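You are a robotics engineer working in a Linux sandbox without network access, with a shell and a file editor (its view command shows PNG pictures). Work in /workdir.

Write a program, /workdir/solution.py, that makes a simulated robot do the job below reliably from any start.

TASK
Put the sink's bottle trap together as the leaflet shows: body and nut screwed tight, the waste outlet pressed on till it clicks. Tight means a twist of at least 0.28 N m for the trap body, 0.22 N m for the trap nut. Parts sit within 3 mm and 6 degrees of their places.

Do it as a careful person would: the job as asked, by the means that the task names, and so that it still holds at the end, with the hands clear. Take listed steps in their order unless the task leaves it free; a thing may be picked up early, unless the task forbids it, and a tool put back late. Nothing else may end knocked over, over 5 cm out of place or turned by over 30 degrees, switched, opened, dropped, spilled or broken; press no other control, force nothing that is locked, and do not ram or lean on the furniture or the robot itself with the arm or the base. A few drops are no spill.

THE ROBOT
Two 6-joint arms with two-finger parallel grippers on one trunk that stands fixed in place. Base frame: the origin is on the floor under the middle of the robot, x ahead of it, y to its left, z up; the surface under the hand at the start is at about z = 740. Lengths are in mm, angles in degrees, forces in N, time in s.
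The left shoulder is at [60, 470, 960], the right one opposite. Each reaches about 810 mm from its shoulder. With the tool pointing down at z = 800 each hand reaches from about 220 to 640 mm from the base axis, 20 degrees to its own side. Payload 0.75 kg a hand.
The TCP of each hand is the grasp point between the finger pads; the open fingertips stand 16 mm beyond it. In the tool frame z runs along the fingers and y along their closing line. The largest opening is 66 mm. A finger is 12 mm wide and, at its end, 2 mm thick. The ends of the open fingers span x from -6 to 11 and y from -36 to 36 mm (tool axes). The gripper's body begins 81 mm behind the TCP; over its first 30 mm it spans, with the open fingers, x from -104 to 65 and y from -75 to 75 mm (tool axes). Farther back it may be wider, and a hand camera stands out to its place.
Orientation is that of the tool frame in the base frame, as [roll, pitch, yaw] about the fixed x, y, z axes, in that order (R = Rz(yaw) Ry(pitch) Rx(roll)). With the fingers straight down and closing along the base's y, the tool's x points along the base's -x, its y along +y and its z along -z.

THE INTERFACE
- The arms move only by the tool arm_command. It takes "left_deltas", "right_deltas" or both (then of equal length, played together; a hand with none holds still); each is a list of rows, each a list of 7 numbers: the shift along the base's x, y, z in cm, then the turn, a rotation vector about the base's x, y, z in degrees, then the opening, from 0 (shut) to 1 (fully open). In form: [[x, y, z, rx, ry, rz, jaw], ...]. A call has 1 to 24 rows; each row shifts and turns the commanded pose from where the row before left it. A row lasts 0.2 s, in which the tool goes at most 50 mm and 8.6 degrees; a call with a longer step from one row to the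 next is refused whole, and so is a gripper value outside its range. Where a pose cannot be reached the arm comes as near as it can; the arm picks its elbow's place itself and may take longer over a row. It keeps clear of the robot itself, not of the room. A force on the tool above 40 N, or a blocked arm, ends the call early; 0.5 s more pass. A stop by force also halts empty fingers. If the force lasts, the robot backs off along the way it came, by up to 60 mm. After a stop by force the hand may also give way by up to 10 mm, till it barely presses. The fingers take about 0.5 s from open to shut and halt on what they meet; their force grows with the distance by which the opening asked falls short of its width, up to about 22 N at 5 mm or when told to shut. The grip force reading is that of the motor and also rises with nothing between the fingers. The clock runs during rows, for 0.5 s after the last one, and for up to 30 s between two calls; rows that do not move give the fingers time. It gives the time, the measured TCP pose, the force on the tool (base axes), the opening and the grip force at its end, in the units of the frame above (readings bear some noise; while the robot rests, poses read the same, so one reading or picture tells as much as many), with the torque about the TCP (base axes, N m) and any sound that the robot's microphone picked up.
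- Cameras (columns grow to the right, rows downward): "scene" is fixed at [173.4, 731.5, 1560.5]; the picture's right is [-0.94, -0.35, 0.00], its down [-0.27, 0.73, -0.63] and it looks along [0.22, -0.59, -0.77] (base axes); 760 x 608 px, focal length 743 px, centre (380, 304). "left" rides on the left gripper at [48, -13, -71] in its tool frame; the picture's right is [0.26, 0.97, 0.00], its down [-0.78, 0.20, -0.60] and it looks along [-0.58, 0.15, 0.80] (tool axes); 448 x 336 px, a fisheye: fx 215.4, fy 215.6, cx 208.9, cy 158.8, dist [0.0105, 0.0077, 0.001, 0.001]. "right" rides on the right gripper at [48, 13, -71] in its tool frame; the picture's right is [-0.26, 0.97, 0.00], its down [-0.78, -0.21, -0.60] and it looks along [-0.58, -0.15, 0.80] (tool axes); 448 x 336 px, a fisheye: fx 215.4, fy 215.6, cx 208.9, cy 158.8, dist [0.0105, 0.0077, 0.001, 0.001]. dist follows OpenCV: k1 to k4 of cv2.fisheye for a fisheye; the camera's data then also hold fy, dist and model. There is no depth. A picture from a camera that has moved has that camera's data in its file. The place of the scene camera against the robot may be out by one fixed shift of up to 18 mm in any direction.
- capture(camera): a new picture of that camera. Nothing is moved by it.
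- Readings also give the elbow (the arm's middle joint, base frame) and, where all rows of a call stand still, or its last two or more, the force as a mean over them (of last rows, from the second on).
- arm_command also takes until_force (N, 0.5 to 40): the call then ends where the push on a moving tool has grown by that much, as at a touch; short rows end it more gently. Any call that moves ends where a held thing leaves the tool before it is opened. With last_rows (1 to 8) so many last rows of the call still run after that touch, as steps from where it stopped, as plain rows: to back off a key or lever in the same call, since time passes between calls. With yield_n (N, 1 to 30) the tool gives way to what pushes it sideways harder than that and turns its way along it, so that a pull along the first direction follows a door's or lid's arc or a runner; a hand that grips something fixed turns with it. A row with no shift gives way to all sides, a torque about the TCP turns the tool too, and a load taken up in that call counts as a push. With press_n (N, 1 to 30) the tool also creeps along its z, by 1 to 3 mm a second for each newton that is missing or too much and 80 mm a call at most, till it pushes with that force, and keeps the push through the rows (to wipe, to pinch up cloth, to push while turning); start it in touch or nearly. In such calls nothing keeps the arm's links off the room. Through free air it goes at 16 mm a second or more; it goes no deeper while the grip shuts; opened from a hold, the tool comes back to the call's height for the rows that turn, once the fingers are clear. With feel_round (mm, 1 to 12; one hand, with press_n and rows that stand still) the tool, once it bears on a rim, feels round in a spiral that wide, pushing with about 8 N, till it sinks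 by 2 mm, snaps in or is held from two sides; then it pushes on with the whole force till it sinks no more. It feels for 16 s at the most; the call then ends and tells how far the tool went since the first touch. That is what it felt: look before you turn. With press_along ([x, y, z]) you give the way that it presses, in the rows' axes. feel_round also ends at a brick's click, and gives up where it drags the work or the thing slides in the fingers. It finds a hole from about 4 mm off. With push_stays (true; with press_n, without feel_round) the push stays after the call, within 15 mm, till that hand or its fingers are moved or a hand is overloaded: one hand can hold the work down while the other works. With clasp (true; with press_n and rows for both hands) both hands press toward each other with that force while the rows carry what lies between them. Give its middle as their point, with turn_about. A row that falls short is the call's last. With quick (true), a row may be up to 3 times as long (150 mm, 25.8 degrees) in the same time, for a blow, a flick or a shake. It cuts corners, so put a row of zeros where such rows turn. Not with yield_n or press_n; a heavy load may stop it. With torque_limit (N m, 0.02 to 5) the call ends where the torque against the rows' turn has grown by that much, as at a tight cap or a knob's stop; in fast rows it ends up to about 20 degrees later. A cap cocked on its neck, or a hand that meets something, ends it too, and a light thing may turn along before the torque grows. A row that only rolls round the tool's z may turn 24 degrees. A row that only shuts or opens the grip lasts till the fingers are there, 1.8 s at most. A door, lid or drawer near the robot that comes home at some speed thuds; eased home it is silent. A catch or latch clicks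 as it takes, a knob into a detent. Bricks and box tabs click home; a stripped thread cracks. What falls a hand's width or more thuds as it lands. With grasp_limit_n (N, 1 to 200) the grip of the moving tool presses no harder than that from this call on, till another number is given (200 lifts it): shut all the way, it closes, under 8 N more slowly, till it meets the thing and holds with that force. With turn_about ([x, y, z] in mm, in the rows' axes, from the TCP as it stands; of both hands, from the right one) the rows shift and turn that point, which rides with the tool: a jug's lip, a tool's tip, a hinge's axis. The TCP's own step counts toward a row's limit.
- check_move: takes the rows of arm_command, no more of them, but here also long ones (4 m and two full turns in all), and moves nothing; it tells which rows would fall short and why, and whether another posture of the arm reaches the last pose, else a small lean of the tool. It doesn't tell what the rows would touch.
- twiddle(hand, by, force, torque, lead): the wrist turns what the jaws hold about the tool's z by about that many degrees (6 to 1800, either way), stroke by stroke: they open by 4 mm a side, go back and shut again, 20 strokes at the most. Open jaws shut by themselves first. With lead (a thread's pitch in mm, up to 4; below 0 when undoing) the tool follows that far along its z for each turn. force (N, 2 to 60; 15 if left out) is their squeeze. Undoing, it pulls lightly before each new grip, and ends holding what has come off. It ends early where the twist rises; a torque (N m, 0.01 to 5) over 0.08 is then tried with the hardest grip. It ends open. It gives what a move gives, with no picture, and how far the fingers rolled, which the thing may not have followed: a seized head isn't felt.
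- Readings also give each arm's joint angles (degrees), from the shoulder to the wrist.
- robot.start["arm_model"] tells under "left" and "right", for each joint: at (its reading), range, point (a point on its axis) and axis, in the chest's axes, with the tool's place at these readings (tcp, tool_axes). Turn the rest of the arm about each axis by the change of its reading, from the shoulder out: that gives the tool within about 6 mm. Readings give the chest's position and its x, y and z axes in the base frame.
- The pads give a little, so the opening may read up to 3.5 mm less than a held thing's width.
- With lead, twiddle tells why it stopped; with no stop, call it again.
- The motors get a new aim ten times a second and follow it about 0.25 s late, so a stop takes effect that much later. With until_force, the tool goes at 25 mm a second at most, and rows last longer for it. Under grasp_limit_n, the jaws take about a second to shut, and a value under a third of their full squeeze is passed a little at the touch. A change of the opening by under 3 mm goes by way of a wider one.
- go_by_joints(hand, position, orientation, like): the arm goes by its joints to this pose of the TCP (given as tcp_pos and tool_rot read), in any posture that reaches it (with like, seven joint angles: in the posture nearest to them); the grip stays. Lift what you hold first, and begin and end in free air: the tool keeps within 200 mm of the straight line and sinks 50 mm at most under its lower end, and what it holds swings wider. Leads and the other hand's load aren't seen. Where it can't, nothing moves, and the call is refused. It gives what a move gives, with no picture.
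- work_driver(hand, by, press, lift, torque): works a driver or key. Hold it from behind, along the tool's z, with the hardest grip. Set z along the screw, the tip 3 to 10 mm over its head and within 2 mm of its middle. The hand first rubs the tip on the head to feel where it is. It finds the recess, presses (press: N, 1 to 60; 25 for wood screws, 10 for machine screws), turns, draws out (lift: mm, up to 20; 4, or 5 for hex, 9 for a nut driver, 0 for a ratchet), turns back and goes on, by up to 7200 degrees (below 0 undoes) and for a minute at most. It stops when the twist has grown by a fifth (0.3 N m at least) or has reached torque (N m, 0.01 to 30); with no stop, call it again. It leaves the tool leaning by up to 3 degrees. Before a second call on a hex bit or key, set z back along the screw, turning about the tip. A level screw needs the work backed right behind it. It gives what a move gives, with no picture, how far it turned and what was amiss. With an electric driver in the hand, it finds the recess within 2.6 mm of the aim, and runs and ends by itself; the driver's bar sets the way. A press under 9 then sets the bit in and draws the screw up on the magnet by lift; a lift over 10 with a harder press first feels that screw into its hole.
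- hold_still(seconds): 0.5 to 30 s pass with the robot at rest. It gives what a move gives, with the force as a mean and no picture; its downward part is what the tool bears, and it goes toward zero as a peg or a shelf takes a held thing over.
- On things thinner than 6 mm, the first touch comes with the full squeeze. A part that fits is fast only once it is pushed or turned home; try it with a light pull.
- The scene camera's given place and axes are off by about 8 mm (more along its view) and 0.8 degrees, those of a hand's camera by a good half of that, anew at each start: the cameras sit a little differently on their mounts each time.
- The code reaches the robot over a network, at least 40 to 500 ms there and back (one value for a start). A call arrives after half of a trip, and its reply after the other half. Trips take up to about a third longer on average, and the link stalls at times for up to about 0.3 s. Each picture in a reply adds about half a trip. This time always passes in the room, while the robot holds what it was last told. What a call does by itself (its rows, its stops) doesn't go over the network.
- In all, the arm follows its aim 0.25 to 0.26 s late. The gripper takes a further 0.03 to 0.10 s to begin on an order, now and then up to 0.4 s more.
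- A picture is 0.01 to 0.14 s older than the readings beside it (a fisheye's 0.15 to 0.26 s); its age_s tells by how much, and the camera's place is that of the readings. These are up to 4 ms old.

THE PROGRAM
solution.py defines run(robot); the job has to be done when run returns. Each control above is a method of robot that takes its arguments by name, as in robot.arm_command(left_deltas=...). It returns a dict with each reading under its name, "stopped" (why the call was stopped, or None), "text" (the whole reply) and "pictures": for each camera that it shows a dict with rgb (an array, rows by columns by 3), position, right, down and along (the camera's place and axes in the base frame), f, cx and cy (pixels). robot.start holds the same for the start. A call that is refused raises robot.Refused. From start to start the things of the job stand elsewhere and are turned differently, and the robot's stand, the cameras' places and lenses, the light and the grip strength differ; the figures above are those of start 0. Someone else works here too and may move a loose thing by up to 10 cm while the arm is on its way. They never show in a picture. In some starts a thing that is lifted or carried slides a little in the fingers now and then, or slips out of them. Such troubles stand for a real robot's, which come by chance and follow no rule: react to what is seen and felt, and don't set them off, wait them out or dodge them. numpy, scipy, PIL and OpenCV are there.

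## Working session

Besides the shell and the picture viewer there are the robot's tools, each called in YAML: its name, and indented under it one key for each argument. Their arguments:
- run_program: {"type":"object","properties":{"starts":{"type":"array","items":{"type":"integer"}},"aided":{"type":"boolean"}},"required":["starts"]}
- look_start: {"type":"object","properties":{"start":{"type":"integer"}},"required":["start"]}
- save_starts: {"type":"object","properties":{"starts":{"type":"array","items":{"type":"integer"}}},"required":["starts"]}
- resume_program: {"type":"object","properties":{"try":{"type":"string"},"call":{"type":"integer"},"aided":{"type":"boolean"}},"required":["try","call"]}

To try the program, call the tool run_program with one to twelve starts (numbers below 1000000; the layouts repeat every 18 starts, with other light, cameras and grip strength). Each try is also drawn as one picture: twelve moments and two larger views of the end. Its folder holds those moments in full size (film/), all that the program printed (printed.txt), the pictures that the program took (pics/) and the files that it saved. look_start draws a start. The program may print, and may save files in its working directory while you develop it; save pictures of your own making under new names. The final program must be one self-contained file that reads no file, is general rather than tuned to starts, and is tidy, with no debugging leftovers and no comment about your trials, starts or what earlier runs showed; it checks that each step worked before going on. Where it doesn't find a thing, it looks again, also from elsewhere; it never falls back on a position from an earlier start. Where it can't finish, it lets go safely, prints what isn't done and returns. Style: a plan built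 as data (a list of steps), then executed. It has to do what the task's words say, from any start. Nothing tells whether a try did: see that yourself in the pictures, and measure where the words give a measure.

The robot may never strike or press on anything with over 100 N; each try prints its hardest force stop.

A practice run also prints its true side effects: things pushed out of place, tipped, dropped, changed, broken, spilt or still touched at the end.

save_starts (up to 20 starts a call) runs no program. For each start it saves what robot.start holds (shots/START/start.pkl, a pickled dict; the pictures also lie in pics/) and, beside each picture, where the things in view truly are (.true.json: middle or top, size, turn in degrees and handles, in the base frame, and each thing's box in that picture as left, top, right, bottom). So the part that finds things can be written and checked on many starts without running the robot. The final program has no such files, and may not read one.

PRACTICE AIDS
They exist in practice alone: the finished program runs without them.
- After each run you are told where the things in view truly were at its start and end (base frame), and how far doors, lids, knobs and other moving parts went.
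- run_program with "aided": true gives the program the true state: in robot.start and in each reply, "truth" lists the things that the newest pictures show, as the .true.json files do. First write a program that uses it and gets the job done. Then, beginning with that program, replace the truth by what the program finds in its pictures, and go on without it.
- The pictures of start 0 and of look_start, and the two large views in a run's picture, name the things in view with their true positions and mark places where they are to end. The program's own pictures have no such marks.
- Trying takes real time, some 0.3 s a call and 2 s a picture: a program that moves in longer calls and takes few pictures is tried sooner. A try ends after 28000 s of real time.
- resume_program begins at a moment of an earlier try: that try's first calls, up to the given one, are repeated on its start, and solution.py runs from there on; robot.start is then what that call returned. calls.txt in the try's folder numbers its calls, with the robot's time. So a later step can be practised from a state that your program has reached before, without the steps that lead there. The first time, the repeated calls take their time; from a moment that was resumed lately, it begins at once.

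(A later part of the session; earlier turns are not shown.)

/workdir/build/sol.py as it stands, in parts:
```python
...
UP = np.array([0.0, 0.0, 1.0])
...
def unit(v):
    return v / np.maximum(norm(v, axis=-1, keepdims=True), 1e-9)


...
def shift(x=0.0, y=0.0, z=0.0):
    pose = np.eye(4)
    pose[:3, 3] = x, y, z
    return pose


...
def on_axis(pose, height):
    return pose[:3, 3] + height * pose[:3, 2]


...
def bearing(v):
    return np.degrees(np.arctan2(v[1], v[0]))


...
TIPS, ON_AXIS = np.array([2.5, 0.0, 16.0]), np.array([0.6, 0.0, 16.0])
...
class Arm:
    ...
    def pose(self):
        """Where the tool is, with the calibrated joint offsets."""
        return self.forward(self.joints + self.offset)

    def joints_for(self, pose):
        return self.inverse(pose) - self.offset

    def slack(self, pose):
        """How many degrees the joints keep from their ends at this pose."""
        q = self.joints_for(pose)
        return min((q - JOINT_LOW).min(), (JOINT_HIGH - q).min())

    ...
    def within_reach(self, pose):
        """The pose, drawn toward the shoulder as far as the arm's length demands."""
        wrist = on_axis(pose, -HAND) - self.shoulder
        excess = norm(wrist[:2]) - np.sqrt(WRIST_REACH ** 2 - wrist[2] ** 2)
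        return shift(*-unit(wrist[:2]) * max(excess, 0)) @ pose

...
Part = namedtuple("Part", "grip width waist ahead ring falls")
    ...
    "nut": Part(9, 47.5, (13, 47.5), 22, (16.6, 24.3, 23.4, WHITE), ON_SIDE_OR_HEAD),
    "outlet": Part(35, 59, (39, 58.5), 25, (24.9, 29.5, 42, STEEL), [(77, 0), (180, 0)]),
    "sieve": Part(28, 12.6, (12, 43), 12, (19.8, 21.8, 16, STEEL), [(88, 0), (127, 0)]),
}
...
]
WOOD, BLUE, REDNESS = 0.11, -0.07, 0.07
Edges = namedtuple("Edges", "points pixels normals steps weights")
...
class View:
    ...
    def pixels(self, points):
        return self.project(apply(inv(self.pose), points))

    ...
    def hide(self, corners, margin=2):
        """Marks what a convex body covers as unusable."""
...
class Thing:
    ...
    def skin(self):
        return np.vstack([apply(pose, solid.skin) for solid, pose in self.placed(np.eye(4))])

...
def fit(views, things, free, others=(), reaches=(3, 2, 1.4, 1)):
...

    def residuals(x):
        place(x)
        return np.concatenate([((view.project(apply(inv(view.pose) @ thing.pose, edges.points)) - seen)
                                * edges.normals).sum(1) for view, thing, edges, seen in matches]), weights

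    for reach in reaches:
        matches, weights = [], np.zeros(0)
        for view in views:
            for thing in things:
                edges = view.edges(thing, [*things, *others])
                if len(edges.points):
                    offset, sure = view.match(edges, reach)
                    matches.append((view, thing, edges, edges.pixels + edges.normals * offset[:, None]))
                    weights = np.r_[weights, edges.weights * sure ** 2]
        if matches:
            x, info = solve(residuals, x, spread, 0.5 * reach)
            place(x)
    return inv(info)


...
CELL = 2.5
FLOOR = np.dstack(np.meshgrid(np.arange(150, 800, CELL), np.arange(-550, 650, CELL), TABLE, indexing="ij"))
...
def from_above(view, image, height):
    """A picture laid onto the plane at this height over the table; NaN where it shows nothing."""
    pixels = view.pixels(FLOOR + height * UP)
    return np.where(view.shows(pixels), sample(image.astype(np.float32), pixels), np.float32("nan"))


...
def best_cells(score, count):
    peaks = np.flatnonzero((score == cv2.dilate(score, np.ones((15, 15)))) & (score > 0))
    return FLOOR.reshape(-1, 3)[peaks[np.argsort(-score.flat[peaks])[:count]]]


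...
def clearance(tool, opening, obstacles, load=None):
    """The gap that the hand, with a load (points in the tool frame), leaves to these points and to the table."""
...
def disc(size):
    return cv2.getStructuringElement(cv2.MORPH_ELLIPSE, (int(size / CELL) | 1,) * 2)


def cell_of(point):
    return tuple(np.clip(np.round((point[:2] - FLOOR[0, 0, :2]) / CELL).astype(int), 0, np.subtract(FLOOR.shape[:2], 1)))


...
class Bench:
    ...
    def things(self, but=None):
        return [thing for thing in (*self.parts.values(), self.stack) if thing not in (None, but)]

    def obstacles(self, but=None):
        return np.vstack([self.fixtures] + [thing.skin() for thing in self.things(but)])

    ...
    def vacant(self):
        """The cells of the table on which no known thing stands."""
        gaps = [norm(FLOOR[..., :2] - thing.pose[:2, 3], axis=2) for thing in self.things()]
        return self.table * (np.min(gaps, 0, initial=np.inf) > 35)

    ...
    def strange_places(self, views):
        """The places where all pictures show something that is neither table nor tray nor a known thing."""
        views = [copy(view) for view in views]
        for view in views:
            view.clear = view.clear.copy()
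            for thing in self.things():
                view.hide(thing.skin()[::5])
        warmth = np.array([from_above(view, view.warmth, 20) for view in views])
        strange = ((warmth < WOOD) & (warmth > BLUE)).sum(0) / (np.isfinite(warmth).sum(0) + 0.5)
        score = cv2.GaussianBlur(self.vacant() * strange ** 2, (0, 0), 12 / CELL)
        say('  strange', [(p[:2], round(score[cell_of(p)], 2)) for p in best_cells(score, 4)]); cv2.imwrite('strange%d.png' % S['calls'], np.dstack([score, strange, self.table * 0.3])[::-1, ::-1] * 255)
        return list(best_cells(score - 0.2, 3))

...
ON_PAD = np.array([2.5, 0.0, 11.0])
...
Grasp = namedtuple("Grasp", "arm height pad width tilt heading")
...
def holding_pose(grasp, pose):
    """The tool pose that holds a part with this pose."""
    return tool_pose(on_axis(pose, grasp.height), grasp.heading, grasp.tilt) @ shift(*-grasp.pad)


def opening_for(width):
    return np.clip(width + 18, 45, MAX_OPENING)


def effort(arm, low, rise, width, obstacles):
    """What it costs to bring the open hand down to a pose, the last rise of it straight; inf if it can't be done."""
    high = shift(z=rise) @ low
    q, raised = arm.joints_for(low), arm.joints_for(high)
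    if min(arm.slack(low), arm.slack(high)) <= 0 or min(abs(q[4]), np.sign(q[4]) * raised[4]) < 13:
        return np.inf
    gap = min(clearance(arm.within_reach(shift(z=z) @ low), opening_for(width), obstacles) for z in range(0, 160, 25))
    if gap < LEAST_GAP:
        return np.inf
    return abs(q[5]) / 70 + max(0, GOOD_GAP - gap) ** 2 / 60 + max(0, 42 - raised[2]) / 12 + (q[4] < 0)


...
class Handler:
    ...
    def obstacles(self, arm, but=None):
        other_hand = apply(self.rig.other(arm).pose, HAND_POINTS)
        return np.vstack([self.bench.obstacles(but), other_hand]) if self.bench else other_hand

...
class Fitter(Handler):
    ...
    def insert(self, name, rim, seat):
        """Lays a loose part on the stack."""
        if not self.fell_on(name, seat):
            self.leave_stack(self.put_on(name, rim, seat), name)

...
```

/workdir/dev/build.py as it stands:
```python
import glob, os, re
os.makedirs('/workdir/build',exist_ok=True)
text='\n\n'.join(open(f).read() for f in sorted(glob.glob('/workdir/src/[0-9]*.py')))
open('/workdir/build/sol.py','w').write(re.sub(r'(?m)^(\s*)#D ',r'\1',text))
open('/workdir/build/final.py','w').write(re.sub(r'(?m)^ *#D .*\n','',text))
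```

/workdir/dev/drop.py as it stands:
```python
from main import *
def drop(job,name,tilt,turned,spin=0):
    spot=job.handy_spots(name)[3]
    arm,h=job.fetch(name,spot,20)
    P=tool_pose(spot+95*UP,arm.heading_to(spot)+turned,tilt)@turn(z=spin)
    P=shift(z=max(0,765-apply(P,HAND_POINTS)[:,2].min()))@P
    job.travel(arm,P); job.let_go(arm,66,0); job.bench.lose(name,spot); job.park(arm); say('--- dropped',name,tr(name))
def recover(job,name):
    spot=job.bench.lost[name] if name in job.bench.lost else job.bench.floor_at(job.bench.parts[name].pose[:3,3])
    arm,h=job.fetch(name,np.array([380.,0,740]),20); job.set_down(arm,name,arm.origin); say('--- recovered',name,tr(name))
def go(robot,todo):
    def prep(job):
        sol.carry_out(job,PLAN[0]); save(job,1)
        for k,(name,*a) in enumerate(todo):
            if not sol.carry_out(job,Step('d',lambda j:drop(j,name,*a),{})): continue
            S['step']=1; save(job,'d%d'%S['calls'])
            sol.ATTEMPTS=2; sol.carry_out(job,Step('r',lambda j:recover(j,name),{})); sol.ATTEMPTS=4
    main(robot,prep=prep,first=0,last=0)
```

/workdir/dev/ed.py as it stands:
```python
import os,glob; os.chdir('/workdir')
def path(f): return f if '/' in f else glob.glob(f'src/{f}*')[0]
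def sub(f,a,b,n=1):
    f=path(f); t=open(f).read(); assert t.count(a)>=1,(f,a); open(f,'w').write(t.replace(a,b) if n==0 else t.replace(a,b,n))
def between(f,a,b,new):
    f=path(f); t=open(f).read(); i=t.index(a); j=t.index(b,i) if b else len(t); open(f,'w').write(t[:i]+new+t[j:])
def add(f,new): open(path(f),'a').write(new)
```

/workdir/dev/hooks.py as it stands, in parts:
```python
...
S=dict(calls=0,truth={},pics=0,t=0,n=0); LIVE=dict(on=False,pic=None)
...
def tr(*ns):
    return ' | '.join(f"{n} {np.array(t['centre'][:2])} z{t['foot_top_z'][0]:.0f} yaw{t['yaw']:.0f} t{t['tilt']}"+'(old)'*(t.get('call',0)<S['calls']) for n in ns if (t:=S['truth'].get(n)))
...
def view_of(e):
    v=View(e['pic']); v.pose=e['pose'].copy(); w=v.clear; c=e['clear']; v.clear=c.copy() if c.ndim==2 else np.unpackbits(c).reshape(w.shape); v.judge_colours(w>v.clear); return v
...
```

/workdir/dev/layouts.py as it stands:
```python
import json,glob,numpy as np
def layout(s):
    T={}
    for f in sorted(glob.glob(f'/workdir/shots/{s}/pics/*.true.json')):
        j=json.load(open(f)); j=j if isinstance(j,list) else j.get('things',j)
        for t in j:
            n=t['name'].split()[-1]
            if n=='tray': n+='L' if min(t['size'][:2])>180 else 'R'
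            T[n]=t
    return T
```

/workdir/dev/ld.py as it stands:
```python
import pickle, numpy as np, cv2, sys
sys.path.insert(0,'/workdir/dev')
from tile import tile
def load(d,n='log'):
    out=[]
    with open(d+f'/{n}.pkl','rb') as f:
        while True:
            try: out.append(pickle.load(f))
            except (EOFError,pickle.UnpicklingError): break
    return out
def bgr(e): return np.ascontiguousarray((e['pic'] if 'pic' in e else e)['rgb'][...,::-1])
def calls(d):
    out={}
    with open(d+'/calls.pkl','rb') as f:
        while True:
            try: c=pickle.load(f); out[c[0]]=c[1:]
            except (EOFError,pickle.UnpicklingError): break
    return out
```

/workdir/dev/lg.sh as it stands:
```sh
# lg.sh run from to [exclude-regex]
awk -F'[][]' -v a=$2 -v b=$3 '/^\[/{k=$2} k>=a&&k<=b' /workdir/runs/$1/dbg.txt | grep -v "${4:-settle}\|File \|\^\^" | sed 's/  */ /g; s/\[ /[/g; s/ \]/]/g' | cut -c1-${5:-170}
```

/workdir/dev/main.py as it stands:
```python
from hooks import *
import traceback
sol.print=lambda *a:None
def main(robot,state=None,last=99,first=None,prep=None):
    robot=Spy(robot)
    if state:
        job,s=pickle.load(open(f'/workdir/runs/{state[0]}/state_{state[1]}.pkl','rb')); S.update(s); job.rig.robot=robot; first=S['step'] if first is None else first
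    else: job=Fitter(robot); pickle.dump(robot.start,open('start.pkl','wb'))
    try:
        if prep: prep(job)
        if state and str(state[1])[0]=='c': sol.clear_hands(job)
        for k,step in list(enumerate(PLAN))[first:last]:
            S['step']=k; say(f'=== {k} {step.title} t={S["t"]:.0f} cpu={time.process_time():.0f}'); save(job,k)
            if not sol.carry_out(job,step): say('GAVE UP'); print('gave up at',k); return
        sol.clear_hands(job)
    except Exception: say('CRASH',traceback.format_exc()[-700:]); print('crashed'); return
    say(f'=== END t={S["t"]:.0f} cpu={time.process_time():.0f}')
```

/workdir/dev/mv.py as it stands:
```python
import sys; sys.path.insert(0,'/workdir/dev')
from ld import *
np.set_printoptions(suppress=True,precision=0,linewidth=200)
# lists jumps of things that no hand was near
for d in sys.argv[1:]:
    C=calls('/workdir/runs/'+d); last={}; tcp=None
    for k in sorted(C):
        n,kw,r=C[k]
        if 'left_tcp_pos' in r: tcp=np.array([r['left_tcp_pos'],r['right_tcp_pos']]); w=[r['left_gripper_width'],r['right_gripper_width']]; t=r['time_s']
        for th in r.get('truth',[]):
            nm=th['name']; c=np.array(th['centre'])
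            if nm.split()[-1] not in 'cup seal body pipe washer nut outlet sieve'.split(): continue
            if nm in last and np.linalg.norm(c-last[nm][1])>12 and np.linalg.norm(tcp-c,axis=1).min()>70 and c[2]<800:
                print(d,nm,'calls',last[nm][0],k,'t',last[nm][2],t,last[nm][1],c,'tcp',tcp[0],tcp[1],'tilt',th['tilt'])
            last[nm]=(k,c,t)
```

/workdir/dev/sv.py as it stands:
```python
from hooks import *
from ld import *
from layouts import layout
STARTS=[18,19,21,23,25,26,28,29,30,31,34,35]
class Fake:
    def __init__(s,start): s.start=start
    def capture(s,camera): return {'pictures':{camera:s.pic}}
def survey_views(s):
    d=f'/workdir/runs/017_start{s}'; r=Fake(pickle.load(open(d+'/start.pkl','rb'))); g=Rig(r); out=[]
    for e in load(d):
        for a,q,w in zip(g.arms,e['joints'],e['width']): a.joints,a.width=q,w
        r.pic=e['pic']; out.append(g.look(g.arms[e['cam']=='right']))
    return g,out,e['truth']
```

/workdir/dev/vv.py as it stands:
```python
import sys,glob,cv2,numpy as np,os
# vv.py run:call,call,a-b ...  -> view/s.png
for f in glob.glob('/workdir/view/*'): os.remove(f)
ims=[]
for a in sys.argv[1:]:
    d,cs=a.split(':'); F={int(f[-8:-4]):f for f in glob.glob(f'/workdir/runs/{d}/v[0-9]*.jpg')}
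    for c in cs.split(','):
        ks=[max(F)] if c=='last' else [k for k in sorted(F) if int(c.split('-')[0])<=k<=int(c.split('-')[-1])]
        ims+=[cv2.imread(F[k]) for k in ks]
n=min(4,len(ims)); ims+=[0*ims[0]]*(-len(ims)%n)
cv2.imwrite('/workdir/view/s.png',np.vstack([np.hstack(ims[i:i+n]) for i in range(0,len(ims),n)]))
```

```bash
cd /workdir; for s in 109 110; do echo "## $s"; sh dev/lg.sh 023_start$s 38 999 'settle\|travel\| find \|grasps\|shut' 190 | head -45; done
```

```text
## 109
[40] offsets [(array([0.1, -0.3, 0.6, 0.1, -1.1, -3.3]), 27), (array([0.9, -0. , 0.2, -2.7, -0.4, -2.1]), 18)]
[41] grasp cup left tilt 16 heading -31 cup [533. 184.] z740 yaw-43 t0
[43] sight cup moved [-0.4 -0.6 1.6] err [0. -1.2 1.6] tilt [-0.1 -0.2] q 0.82 239
[47] sight cup moved [0.2 -0.2 -0.2] err [0.1 -1.4 1.4] tilt [-0. -0.2] q 0.81 262
[57] --- dropped cup cup [284. -123.] z735 yaw-139 t90
[66] strange [(array([290. , -122.5]), 0.73), (array([450., 525.]), 0.64), (array([450. , 507.5]), 0.64), (array([447.5, 547.5]), 0.64)]
[75] recognise cup [(70, 90.0), (50, 90.0), (38, 90.0), (28, 180.0), (27, 0.0)] cup [284. -123.] z735 yaw-139 t90
[77] move cup to [277.2 302.4 768.8] lean 90 to 90
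[77] grasp cup left tilt 15 heading 311 cup [284. -123.] z735 yaw-139 t90
[80] sight cup moved [-0.1 2.8 -0.3] err [20.7 -25.8 35.9] tilt [-67.5 -59.1] q 0.78 265
[84] sight cup moved [0.3 -0.1 -0.1] err [20.9 -25.9 36.] tilt [-67.8 -59.1] q 0.78 292
[98] load change [0.1 -0.2 -0.2] [-0.4 -0.2 0.] q 0.75 290 w 57.5
[107] sight cup moved [0. 3.3 -0.] err [-31.6 2.1 35.7] tilt [6.8 89.7] q 0.70 263
[108] move cup to [300. 280. 740.] lean 90 to 0
[108] grasp cup left tilt -35 heading -4 cup [309. 304.] z733 yaw86 t90
[111] sight cup moved [-0.6 -0.6 0.2] err [-32.1 1.8 36.3] tilt [7.1 90.] q 0.78 181
[114] sight cup moved [0.2 0.1 0.2] err [-32. 1.9 36.6] tilt [7. 90.1] q 0.75 205
[122] load change [-0.1 1.4 0.7] [0.2 -0.2 0.6] q 0.61 195 w 56.7
[130] sight cup moved [-0. 0.2 -1.4] err [-0.1 0.2 0.1] tilt [0.4 -0.3] q 0.73 247
[131] grasp cup left tilt 0 heading -38 cup [305. 281.] z740 yaw95 t0
[134] sight cup moved [0.3 0.4 0.3] err [0.2 0.6 0.4] tilt [0.4 -0.3] q 0.87 203
[136] sight cup moved [-0.2 0. 0.3] err [-0.2 0.4 0.7] tilt [0.2 -0.3] q 0.83 233
[143] load change [0.1 -0.1 0.1] [-1.4 0.2 -0.4] q 0.78 240 w 56.9
[151] sight cup moved [0.1 0. -0.1] err [-0.4 0.5 1.1] tilt [0.3 -0.3] q 0.86 211
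[151] --- recovered cup cup [305. 282.] z740 yaw95 t0
[152] grasp sieve left tilt 0 heading -52 sieve [313. 151.] z740 yaw167 t0
[154] sight sieve moved [-2.3 2.1 4.] err [-1.6 0.6 4.] tilt [-0.2 -0.1] q 0.86 146
[156] sight sieve moved [-0.4 0.4 -0.1] err [-2. 0.9 3.9] tilt [-0.4 -0.1] q 0.88 162
[169] --- dropped sieve sieve [291. 18.] z740 yaw-133 t0
[179] strange [(array([452.5, -400.]), 0.63), (array([382.5, -400.]), 0.63), (array([625. , 287.5]), 0.58), (array([290., 20.]), 0.55)]
[188] recognise sieve [(68, 0.0), (56, 130.0), (55, 90.0), (54, 130.0), (54, 90.0)] sieve [291. 18.] z740 yaw-133 t0
[189] grasp sieve left tilt 0 heading -63 sieve [291. 18.] z740 yaw-133 t0
[191] sight sieve moved [-1. 2. 4.] err [-1.4 0.3 4.7] tilt [0.2 -0.] q 0.84 147
[196] sight sieve moved [-0.3 0.2 -0.1] err [-1.7 0.4 4.6] tilt [-0. 0.2] q 0.82 162
[205] load change [-0.1 1.1 -0.4] [-2.7 0.9 3.6] q 0.70 114 w 12.3
[215] sight sieve moved [-2.4 1.9 4.] err [-1.6 0.1 4.6] tilt [-0.2 0.2] q 0.83 149
[215] --- recovered sieve sieve [287. 22.] z740 yaw-134 t0
[220] === END t=371 cpu=42
## 110
[40] offsets [(array([-0.4, -0.6, 0.8, 2.1, -1. , 0.9]), 27), (array([-1.2, -0. , -0.5, 3.2, 2.2, 0.7]), 12)]
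[41] move body to [350. -60. 740.] lean 0 to 0
[41] grasp body left tilt 8 heading -25 body [454. 279.] z744 yaw-61 t0
[43] sight body moved [-0.1 -0.3 0.3] err [-1.8 -1.3 0.3] tilt [0.1 -0.2] yaw 0 q 0.73 228
[46] sight body moved [0.1 0.1 0.2] err [-1.5 -1.2 0.4] tilt [0. -0.3] yaw 1 q 0.69 236
[55] load change [-0.2 -0.2 -0.8] [-0.7 -0.1 0.1] q 0.78 216 w 38.9
[63] sight body moved [-1.2 0.9 -0.3] err [-0.4 -0.5 2.] tilt [-0.2 -0.2] yaw 0 q 0.85 227
[65] grasp body right tilt 8 heading 7 body [348. -73.] z740 yaw-98 t0
[67] sight body moved [-3.4 2.1 -0.1] err [-2.7 1.6 1.9] tilt [-0.2 -0.9] yaw 1 q 0.82 244
[70] sight body moved [-0.1 0.4 -0.] err [-2.8 1.7 1.9] tilt [-0.4 -1.] yaw 1 q 0.83 265
[80] --- dropped body body [543. -107.] z725 yaw-52 t93
[89] strange [(array([797.5, 395.]), 0.6), (array([537.5, -115.]), 0.59), (array([402.5, -47.5]), 0.49), (array([357.5, 90.]), 0.44)]
[94] recognise body [(34, 90.0), (33, 90.0), (28, 90.0), (27, 90.0), (26, 0.0)] body [543. -107.] z725 yaw-52 t93
[104] recognise body [(82, 90.0), (64, 90.0), (54, 90.0), (51, 90.0), (41, 90.0)] body [543. -107.] z725 yaw-52 t93
[104] TROUBLE no hand can get at the body
[109] TROUBLE no hand can get at the body
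[114] grasp nut left tilt 0 heading -61 nut [283. 75.] z740 yaw158 t0
[116] sight nut moved [0.5 1.2 1.9] err [-1.3 1.2 1.9] tilt [0.2 -0.] q 0.93 234
[118] sight nut moved [0.2 -0.1 0.1] err [-1.2 1. 2.] tilt [0.1 0.1] q 0.93 256
[130] --- dropped nut nut [284. 145.] z740 yaw-130 t180
[139] strange [(array([545. , -547.5]), 0.64), (array([545., -545.]), 0.64), (array([545., -550.]), 0.64), (array([545. , -532.5]), 0.64)]
[149] recognise nut [(15, 0.0), (14, 90.0), (13, 90.0), (12, 180.0), (12, 90.0)] nut [284. 145.] z740 yaw-130 t180
[159] recognise nut [(81, 180.0), (55, 0.0), (38, 90.0), (37, 90.0), (36, 90.0)] nut [284. 145.] z740 yaw-130 t180
[160] move nut to [399.1 321.7 768.] lean 180 to 90
[160] grasp nut left tilt -35 heading 9 nut [284. 145.] z740 yaw-130 t180
[162] sight nut moved [1. -2.2 1.8] err [-0.7 -1.2 26.6] tilt [152.7 95.] q 0.77 185
[165] sight nut moved [0.2 -0.1 -0.] err [-0.6 -1.2 26.6] tilt [133.3 120.1] q 0.73 200
[175] load change [0.6 2.6 3.2] [6.3 -0.4 8.2] q 0.73 180 w 47.8
[184] sight nut moved [-5. 1. 0.1] err [-1.2 11.1 34.6] tilt [90.6 0.8] q 0.88 181
[185] move nut to [400. 310. 744.] lean 91 to 0
[185] grasp nut left tilt 55 heading 90 nut [402. 311.] z735 yaw180 t90
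[189] sight nut moved [1.5 -1.8 0.3] err [0.4 9.3 34.6] tilt [89.9 0.3] q 0.83 204
[193] sight nut moved [0. 0.3 0.1] err [0.5 9.6 34.6] tilt [89.7 -0.1] q 0.84 278
[201] load change [0.1 0.2 0.4] [0.5 -0.3 0.4] q 0.76 249 w 47.8
[209] sight nut moved [6. -0.2 -0.3] err [-0.6 -0.4 3.] tilt [0.1 -0.2] q 0.86 218
[210] grasp nut left tilt 8 heading -89 nut [412. 309.] z744 yaw40 t0
[212] sight nut moved [-0.3 0.8 -0.2] err [-1. 0.5 2.8] tilt [0.4 -0.1] q 0.92 226
[214] sight nut moved [0.1 -0.2 -0.1] err [-1. 0.3 2.7] tilt [0.3 0.1] q 0.94 257
[223] load change [-0.2 -0.4 0.3] [-0.9 -0.1 0.3] q 0.85 250 w 47.4
[232] sight nut moved [-0.5 0.3 0.1] err [-1.5 -0. 2.5] tilt [0.3 0.1] q 0.92 236
[232] --- recovered nut nut [416. 309.] z744 yaw40 t0
[237] === END t=440 cpu=54
```

```bash
cd /workdir; sh dev/lg.sh 023_start111 38 999 'settle\|travel\| find \|grasps\|shut\|sight\|load' 170 | head -30;  tail -12 runs/023_start112/dbg.txt | cut -c1-150; python3 dev/mv.py 023_start110 | head -20;  ls runs/023*/state_d*
```

```text
[40] offsets [(array([0.8, -0.5, 0.7, -2.8, -0.9, 1.4]), 26), (array([-0.2, -0.4, 0.2, 1.4, -0.1, 1.4]), 13)]
[41] grasp pipe right tilt 0 heading 38 pipe [427. -183.] z740 yaw120 t0
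[62] --- dropped pipe pipe [292. -25.] z740 yaw-180 t90
[71] strange [(array([295., -35.]), 0.7), (array([425., 505.]), 0.64), (array([425., 510.]), 0.64), (array([425. , 507.5]), 0.64)]
[80] recognise pipe [(87, 90.0), (86, 90.0), (69, 90.0), (22, 180.0), (22, 0.0)] pipe [292. -25.] z740 yaw-180 t90
[81] move pipe to [330. -270. 740.] lean 89 to 0
[81] grasp pipe right tilt -20 heading -89 pipe [292. -25.] z740 yaw-180 t90
[109] grasp pipe right tilt 0 heading 36 pipe [338. -274.] z740 yaw-24 t0
[128] --- recovered pipe pipe [336. -275.] z740 yaw-24 t0
[130] grasp outlet left tilt 24 heading -39 outlet [579. 46.] z740 yaw-105 t0
[156] --- dropped outlet outlet [453. -92.] z744 yaw-121 t0
[165] strange [(array([722.5, 647.5]), 0.64), (array([722.5, 645.]), 0.64), (array([722.5, 642.5]), 0.64), (array([700. , 647.5]), 0.64)]
[174] recognise outlet [(77, 0.0), (42, 80.0), (40, 80.0), (39, 180.0), (37, 80.0)] outlet [453. -92.] z744 yaw-121 t0
[175] grasp outlet right tilt 0 heading 44 outlet [453. -92.] z744 yaw-121 t0
[192] --- recovered outlet outlet [454. -92.] z744 yaw-121 t0
[197] === END t=371 cpu=41
    if not sol.carry_out(job,Step('d',lambda j:drop(j,name,*a),{})): continue
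                                               ~~~~^^^^^^^^^^^
  File "/workdir/dev/drop.py", line 3, in drop
    spot=job.handy_spots(name)[3]
         ~~~~~~~~~~~~~~~^^^^^^
  File "/workdir/build/sol.py", line 1404, in handy_spots
    spots = self.bench.free_spots(name)
  File "/workdir/build/sol.py", line 1077, in free_spots
    for thing in self.things(self.parts[name]):
                             ~~~~~~~~~~^^^^^^
KeyError: 'body'

023_start110 trap body calls 77 78 t 157.4 158.6 [ 572. -115.  817.] [ 543. -107.  765.] tcp [ 300.  384. 1004.] [514. -88. 841.] tilt 93
023_start110 trap nut calls 127 128 t 256.6 257.9 [333.  98. 834.] [284. 145. 752.] tcp [318. 101. 831.] [ 307. -384. 1001.] tilt 180
023_start110 black trap seal calls 170 171 t 328.4 334.2 [293. 300. 754.] [248. 294. 754.] tcp [292. 149. 760.] [ 304. -384.  998.] tilt 0
023_start110 black trap seal calls 172 173 t 335.7 341.2 [248. 294. 763.] [237. 294. 752.] tcp [372. 258. 909.] [ 304. -384.  998.] tilt 12
runs/023_start109/state_d169.pkl
runs/023_start109/state_d57.pkl
runs/023_start110/state_d130.pkl
runs/023_start110/state_d80.pkl
runs/023_start111/state_d156.pkl
runs/023_start111/state_d62.pkl
```

View /workdir/runs/023_start110/film.png

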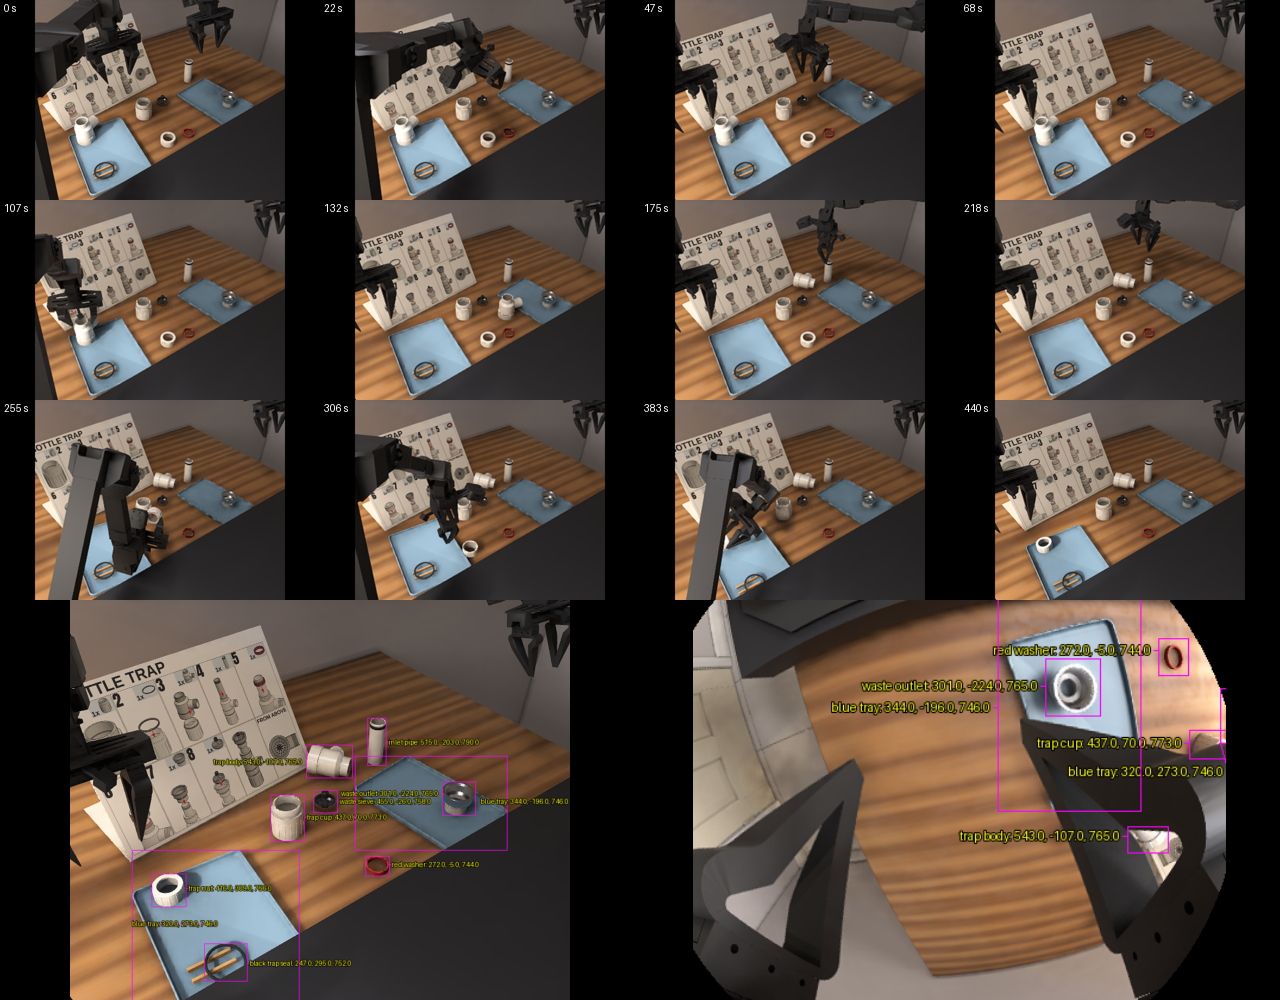

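```bash
cd /workdir && sh dev/lg.sh 023_start110 160 176 'xxx' 170 | head -20; sh dev/lg.sh 023_start112 41 54 'xxx' 170 | head -14; cd dev; python3 - <<'E'
from sv import *
C=calls('/workdir/runs/023_start110')
for k in range(160,174):
    n,kw,r=C[k]; t=[x for x in r.get('truth',[]) if 'tray' in x['name'] and x['centre'][1]>0]
    print(k,n,r.get('time_s'),r.get('left_tcp_pos'),r.get('left_gripper_width'),r.get('left_force'),t and (t[0]['centre'],t[0]['tilt']))
E
cd ..; python3 dev/vv.py 023_start110:162,165,104
```

```text
[160] move nut to [399.1 321.7 768.] lean 180 to 90
[160] grasp nut left tilt -35 heading 9 nut [284. 145.] z740 yaw-130 t180
[160] travel left [290.5 147.2 801.6] level 866 spare 4 ends 30 22
[162] sight nut moved [1. -2.2 1.8] err [-0.7 -1.2 26.6] tilt [152.7 95.] q 0.77 185
[164] settle 1 [-0.1 0.1 0.7 -0.3 0.2 -0.]
[165] sight nut moved [0.2 -0.1 -0.] err [-0.6 -1.2 26.6] tilt [133.3 120.1] q 0.73 200
[170] settle 4 [-0.1 -0.1 0.4 -0.6 -0.5 -0.1]
[171] shut nut 50.1 miss [0.5 -0.5 1.5] F [0.4 -0. -2.7]
[172] travel left [399.4 317.7 801.8] level 907 spare 0 ends 0 27
[175] load change [0.6 2.6 3.2] [6.3 -0.4 8.2] q 0.73 180 w 47.8
[41] grasp body left tilt 24 heading -24 body [382. 312.] z744 yaw-115 t0
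[41] travel left [383.2 328.8 868.4] level 874 spare 4 ends 60 26
[43] sight body moved [-2. -1.2 -0.1] err [-0.2 0.3 -0.1] tilt [0.1 -0.9] yaw 0 q 0.81 260
[44] settle 0 [-0.1 -0.2 0.1 0.4 -0.4 1.]
[45] sight body moved [-0.1 -0.1 0.] err [-0.4 0.1 -0.] tilt [0. -0.9] yaw 1 q 0.79 305
[46] settle 0 [-0.1 -0.2 -0.1 0.5 0. -0.4]
[47] shut body 38.5 miss [-0.9 -1. 0.3] F [0.5 0.6 3.3]
[48] REPLY arm_command {'stopped': 'stopped in row 4 (left hand): the held thing left the tool; the commanded pose is now the measured one'}
[48] TROUBLE the left arm stopped short: stopped in row 4 (left hand): the held thing left the tool; the commanded pose is now the measured one
[50] travel left [300. 380. 1000.] level 873 spare 35 ends 60 60
[54] CRASH "/workdir/build/sol.py", line 1952, in carry_out
 step.action(fitter, **step.details)
 if not sol.carry_out(job,Step('d',lambda j:drop(j,name,*a),{})): continue
 spot=job.handy_spots(name)[3]
160 check_move None None None None ([354.0, 258.0, 746.0], 0)
161 arm_command 318.2 [291.3, 151.7, 797.3] 66.0 [0.8, -1.1, 2.3] ([354.0, 258.0, 746.0], 0)
162 capture None None None None ([354.0, 258.0, 746.0], 0)
163 arm_command 319.9 [292.3, 147.3, 783.3] 66.0 [-1.1, 3.0, 1.9] ([354.0, 258.0, 746.0], 0)
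164 arm_command 321.2 [292.1, 148.7, 783.6] 66.0 [-3.9, 2.7, 1.6] ([354.0, 258.0, 746.0], 0)
165 capture None None None None ([354.0, 258.0, 746.0], 0)
166 arm_command 323.4 [290.4, 149.3, 757.5] 66.0 [-3.3, 2.8, 1.0] ([354.0, 258.0, 746.0], 0)
167 arm_command 324.7 [290.8, 148.4, 757.7] 66.0 [-2.2, 0.9, -1.0] ([354.0, 258.0, 746.0], 0)
168 arm_command 325.9 [293.2, 148.4, 757.6] 66.0 [0.3, -1.2, -1.9] ([354.0, 258.0, 746.0], 0)
169 arm_command 327.1 [292.7, 149.7, 758.3] 66.0 [1.7, -0.6, -2.2] ([354.0, 258.0, 746.0], 0)
170 arm_command 328.4 [292.5, 149.4, 758.5] 66.0 [3.0, -2.1, -2.0] ([354.0, 258.0, 746.0], 0)
171 arm_command 334.2 [292.1, 148.7, 759.7] 50.1 [0.8, -0.1, -1.8] ([321.0, 267.0, 747.0], 0)
172 arm_command 335.7 [291.8, 148.9, 769.6] 50.1 [3.7, -3.1, -6.3] ([320.0, 267.0, 753.0], 2)
173 arm_command 341.2 [372.4, 258.1, 909.0] 47.8 [4.1, -1.4, -2.2] ([309.0, 273.0, 746.0], 0)
```

View /workdir/view/s.png

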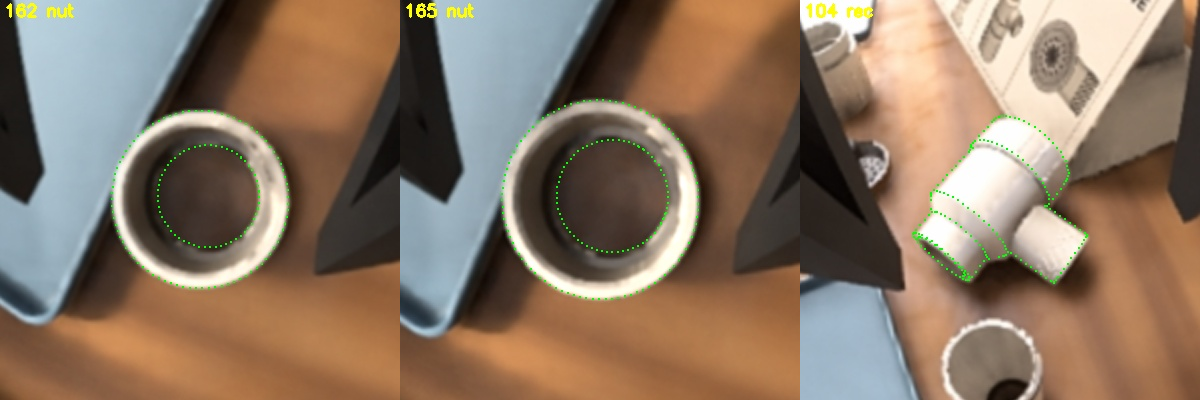

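```bash
cd /workdir && cat > dev/slides.py <<'E'
import sys,glob,re,numpy as np
for run in sys.argv[1:]:
  for d in sorted(glob.glob(f'/workdir/runs/{run}_start*')):
    out=[];name=''
    for l in open(d+'/dbg.txt'):
        w=l.split()
        if len(w)>2 and w[1]=='shut': name=w[2]
        if len(w)>2 and w[1]=='load':
            a,b=[np.array(x.split(),float) for x in re.findall(r'\[([^\]]*)\]',l)[1:3]]
            if np.linalg.norm(b)>2.5 or np.linalg.norm(a)>6: out.append(f"{w[0]}{name} ({b[0]:.0f},{b[2]:.0f}) {a[1]:.0f}°")
        if 'REPLY' in l and 'left the tool' in l: out.append(f'{w[0]}{name} OUT')
    print(d[-3:],*out[:9])
E
python3 dev/slides.py 020 023 | cut -c1-260
```

```text
109
110
111 [133]body (-0,5) -0° [152]body OUT
112 [80]seal (-2,-3) -0° [105]body OUT
114 [77]cup (1,4) 1° [559]sieve (5,4) 0°
116 [132]seal (-4,-4) 0° [704]sieve (3,-6) -1°
117
118 [615]sieve (3,-6) -0°
120 [297]washer (-3,-4) -0° [574]sieve (-1,4) -2°
121
123 [58]cup (0,3) 0° [78]seal OUT
124 [244]pipe (-2,-2) -1°
109 [205]sieve (-3,4) 1°
110 [175]nut (6,8) 3°
111 [100]pipe (2,3) 1°
112 [48]body OUT
```

```bash
cd /workdir && python3 - <<'E'
import sys; sys.path.insert(0,'dev')
from ed import *
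sub('60','''    gap = min(clearance(arm.within_reach(shift(z=z) @ low), opening_for(width), obstacles) for z in range(0, 160, 25))
''','''    between = TIPS + np.outer((-1, 1), (5, opening_for(width) / 2, 8)) - 8 * UP
    gap = min(clearance(arm.within_reach(shift(z=z) @ low), opening_for(width), obstacles, between)
              for z in range(0, 160, 25))
''')
sub('32','Part(35, 59,','Part(31, 58,'); sub('32','Part(28, 12.6','Part(25, 12.6')
between('55','''        warmth = np.array([from_above(view, view.warmth, 20)''','        score = cv2.Gauss','''        inland = FLOOR[cv2.erode(self.table, disc(20)) > 0]
        for view in views:
            ground = np.zeros_like(view.clear)
            for pixel in view.pixels(inland[unit(inland - view.pose[:3, 3])[:, 2] < -0.4][::3]):
                cv2.circle(ground, np.int32(pixel), 4, 1, -1)
            view.clear = view.clear & ground
            for thing in self.things():
                view.hide(thing.skin()[::5])
        warmth = np.array([from_above(view, view.warmth, 20) for view in views])
        strange = ((warmth < WOOD) & (warmth > BLUE)).sum(0) / (np.isfinite(warmth).sum(0) + 0.5)
''')
sub('55','''        for view in views:
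            view.clear = view.clear.copy()
            for thing in self.things():
                view.hide(thing.skin()[::5])
''','')
sub('55','''; cv2.imwrite('strange%d.png' % S['calls'], np.dstack([score, strange, self.table * 0.3])[::-1, ::-1] * 255)''','''; cv2.imwrite('strange%d.png' % S['calls'], np.uint8(np.dstack([score, strange, self.table * 0.3])[::-1, ::-1] * 255))''')
E
python3 dev/build.py; cd dev; cat > t12.py <<'E'
from sv import *
ims=[]
for r,st,k in (('023_start109','d57',66),('023_start109','d169',179),('023_start110','d80',89),('023_start110','d130',139),('023_start111','d62',71),('023_start111','d156',165)):
    job,s=pickle.load(open(f'../runs/{r}/state_{st}.pkl','rb')); S.update(s)
    V=[view_of(e) for e in load('../runs/'+r) if int(st[1:])<e['call']<=k]; t=time.time()
    job.bench.strange_places(V); n=list(job.bench.lost)[0]; print(tr(n),time.time()-t); f='strange%d.png'%S['calls']; im=cv2.imread(f); os.remove(f)
    for p in job.bench.obstacles(): im[::-1,::-1][cell_of(p)]=(255,100,100)
    ims.append(im[:,30:-30])
cv2.imwrite('../view/s.png',np.vstack([np.hstack(ims[i:i+3]) for i in (0,3)]))
E
python3 t12.py | cut -c1-170
```

```text
  strange [(array([ 292.5, -122.5]), 0.73), (array([350. ,  77.5]), 0.64), (array([267.5, 122.5]), 0.5), (array([562.5,   2.5]), 0.25)]
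cup [ 284. -123.] z735 yaw-139 t90 0.1585240364074707
  strange [(array([290.,  20.]), 0.55), (array([300. , 412.5]), 0.44), (array([595., 290.]), 0.14), (array([365., 320.]), 0.13)]
sieve [291.  18.] z740 yaw-133 t0 0.17457199096679688
  strange [(array([ 537.5, -117.5]), 0.59), (array([402.5, -47.5]), 0.48), (array([357.5,  90. ]), 0.44), (array([495. , 147.5]), 0.44)]
body [ 543. -107.] z725 yaw-52 t93 0.22296881675720215
  strange [(array([285., 135.]), 0.46), (array([250. , 402.5]), 0.44), (array([402.5, -70. ]), 0.15), (array([350. , -77.5]), 0.13)]
nut [284. 145.] z740 yaw-130 t180 0.18407464027404785
  strange [(array([295., -35.]), 0.7), (array([320. , 137.5]), 0.64), (array([307.5,  82.5]), 0.64), (array([277.5, 200. ]), 0.58)]
pipe [292. -25.] z740 yaw-180 t90 0.16891884803771973
  strange [(array([477.5, -87.5]), 0.53), (array([447.5, 210. ]), 0.5), (array([442.5, 147.5]), 0.44), (array([432.5,  95. ]), 0.43)]
outlet [453. -92.] z744 yaw-121 t0 0.1947944164276123
```

View /workdir/view/s.png

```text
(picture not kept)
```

```bash
cd /workdir/dev && python3 - <<'E'
from sv import *
V=[view_of(e) for e in load('../runs/023_start111') if 62<e['call']<=71]
ims=[]
for v in V:
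    im=np.clip(v.image[...,2::-1],0,255).astype(np.uint8).copy(); m=(v.warmth<WOOD)&(v.warmth>BLUE)&(v.clear>0)
    im[m&((np.indices(m.shape).sum(0)%6)==0)]=(0,255,0); ims.append(im[::-1,::-1])
cv2.imwrite('../view/s.png',np.hstack(ims))
E
```

```text
(no output)
```

View /workdir/view/s.png

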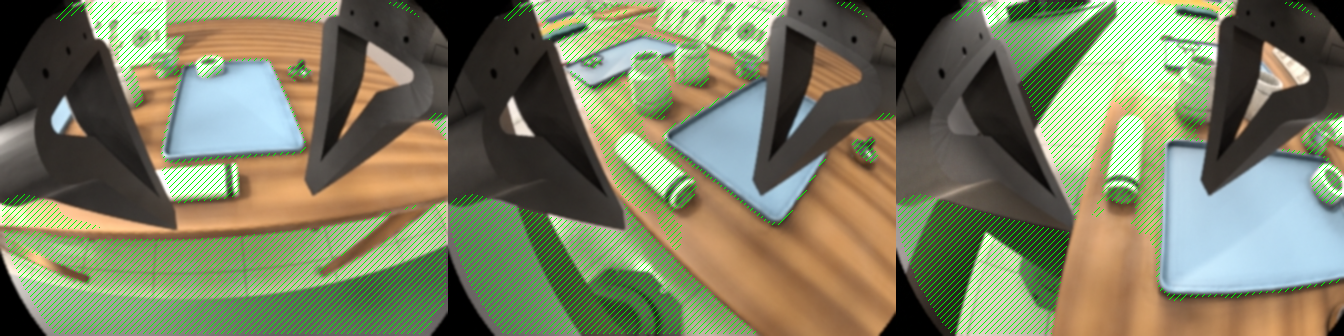

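```bash
cd /workdir && python3 - <<'E'
import sys; sys.path.insert(0,'dev')
from ed import *
sub('55','((warmth < WOOD) & (warmth > BLUE))','((warmth < GREY) & (warmth > BLUE))')
sub('40','WOOD, BLUE, REDNESS = 0.11, -0.07, 0.07','WOOD, GREY, BLUE, REDNESS = 0.11, 0.04, -0.07, 0.07')
sub('55','''        score = cv2.GaussianBlur(self.vacant() * strange ** 2, (0, 0), 12 / CELL)
''','''        here, about = (cv2.GaussianBlur(self.vacant() * strange ** 2, (0, 0), size / CELL) for size in (12, 50))
        score = here - about
''')
sub('55','best_cells(score - 0.2, 3)','best_cells(score - 0.15, 3)')
E
python3 dev/build.py; cd dev; python3 t12.py | cut -c1-170 | sed 's/array//g'; cat > t13.py <<'E'
from sv import *
job,s=pickle.load(open('../runs/023_start110/state_c104.pkl','rb')); S.update(s)
th=job.bench.parts['body']; print(th.pose, on_axis(th.pose,76)); ob=job.bench.obstacles(th)
for arm in job.rig.arms:
  for ang in (0,180):
    for tilt in (-45,-30,-15,0,15,30,45,55):
        g=Grasp(arm,76,ON_PAD,38.7,tilt,bearing(th.pose[:,2])+ang); P=holding_pose(g,th.pose)
        if arm.slack(P)>-8: print(arm.side,ang,tilt,'slack %.0f %.0f'%(arm.slack(P),arm.slack(shift(z=60)@P)),arm.joints_for(P),'gap',[round(clearance(arm.within_reach(shift(z=z)@P),57,ob)) for z in (0,50,100)])
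E
python3 t13.py
```

```text
  strange [(([ 267.5, -115. ]), 0.13), (([ 515., -110.]), 0.12), (([560.,  10.]), 0.12), (([332.5,  -2.5]), 0.12)]
cup [ 284. -123.] z735 yaw-139 t90 0.1991901397705078
  strange [(([290.,  20.]), 0.4), (([285., 380.]), 0.25), (([310. , 447.5]), 0.21), (([337.5, 397.5]), 0.15)]
sieve [291.  18.] z740 yaw-133 t0 0.19425678253173828
  strange [(([ 537.5, -115. ]), 0.46), (([355.,  90.]), 0.29), (([505. , 242.5]), 0.28), (([340. , 242.5]), 0.27)]
body [ 543. -107.] z725 yaw-52 t93 0.22705483436584473
  strange [(([292.5, 132.5]), 0.28), (([210. , 382.5]), 0.24), (([220. , 422.5]), 0.19), (([590., 355.]), 0.09)]
nut [284. 145.] z740 yaw-130 t180 0.20955944061279297
  strange [(([292.5, -45. ]), 0.49), (([312.5, 185. ]), 0.36), (([277.5, 215. ]), 0.31), (([ 570., -105.]), 0.09)]
pipe [292. -25.] z740 yaw-180 t90 0.1916971206665039
  strange [(([477.5, -87.5]), 0.43), (([452.5, 227.5]), 0.33), (([412.5, 232.5]), 0.27), (([312.5, 225. ]), 0.22)]
outlet [453. -92.] z744 yaw-121 t0 0.21109414100646973
[[  0.6   0.1  -0.8 564. ]
 [ -0.8  -0.2  -0.6 -70.6]
 [ -0.2   1.   -0.1 772.5]
 [  0.    0.    0.    1. ]] [ 503.8 -116.8  768.2]
right 0 -45 slack -4 -6 [ 40.1  39.2 104.3   3.5 -10.2 173.5] gap [0, 0, 32]
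right 0 -30 slack -8 -8 [  40.    39.9   93.    -5.2   15.4 -177.8] gap [0, 4, 37]
right 180 0 slack 9 13 [39.8 57.3 51.4 -3.2 69.7  0.2] gap [7, 19, 39]
right 180 15 slack 20 26 [39.9 46.  75.2 -3.6 42.1  0.6] gap [0, 14, 41]
right 180 30 slack 26 33 [40.  40.2 91.8 -5.1 16.4  2.1] gap [0, 6, 39]
right 180 45 slack 27 32 [ 40.1  39.1 103.5   4.4  -9.2  -7.3] gap [0, 0, 36]
right 180 55 slack 25 34 [ 40.2  40.8 108.6  -0.4 -26.1  -2.5] gap [0, 0, 31]
```

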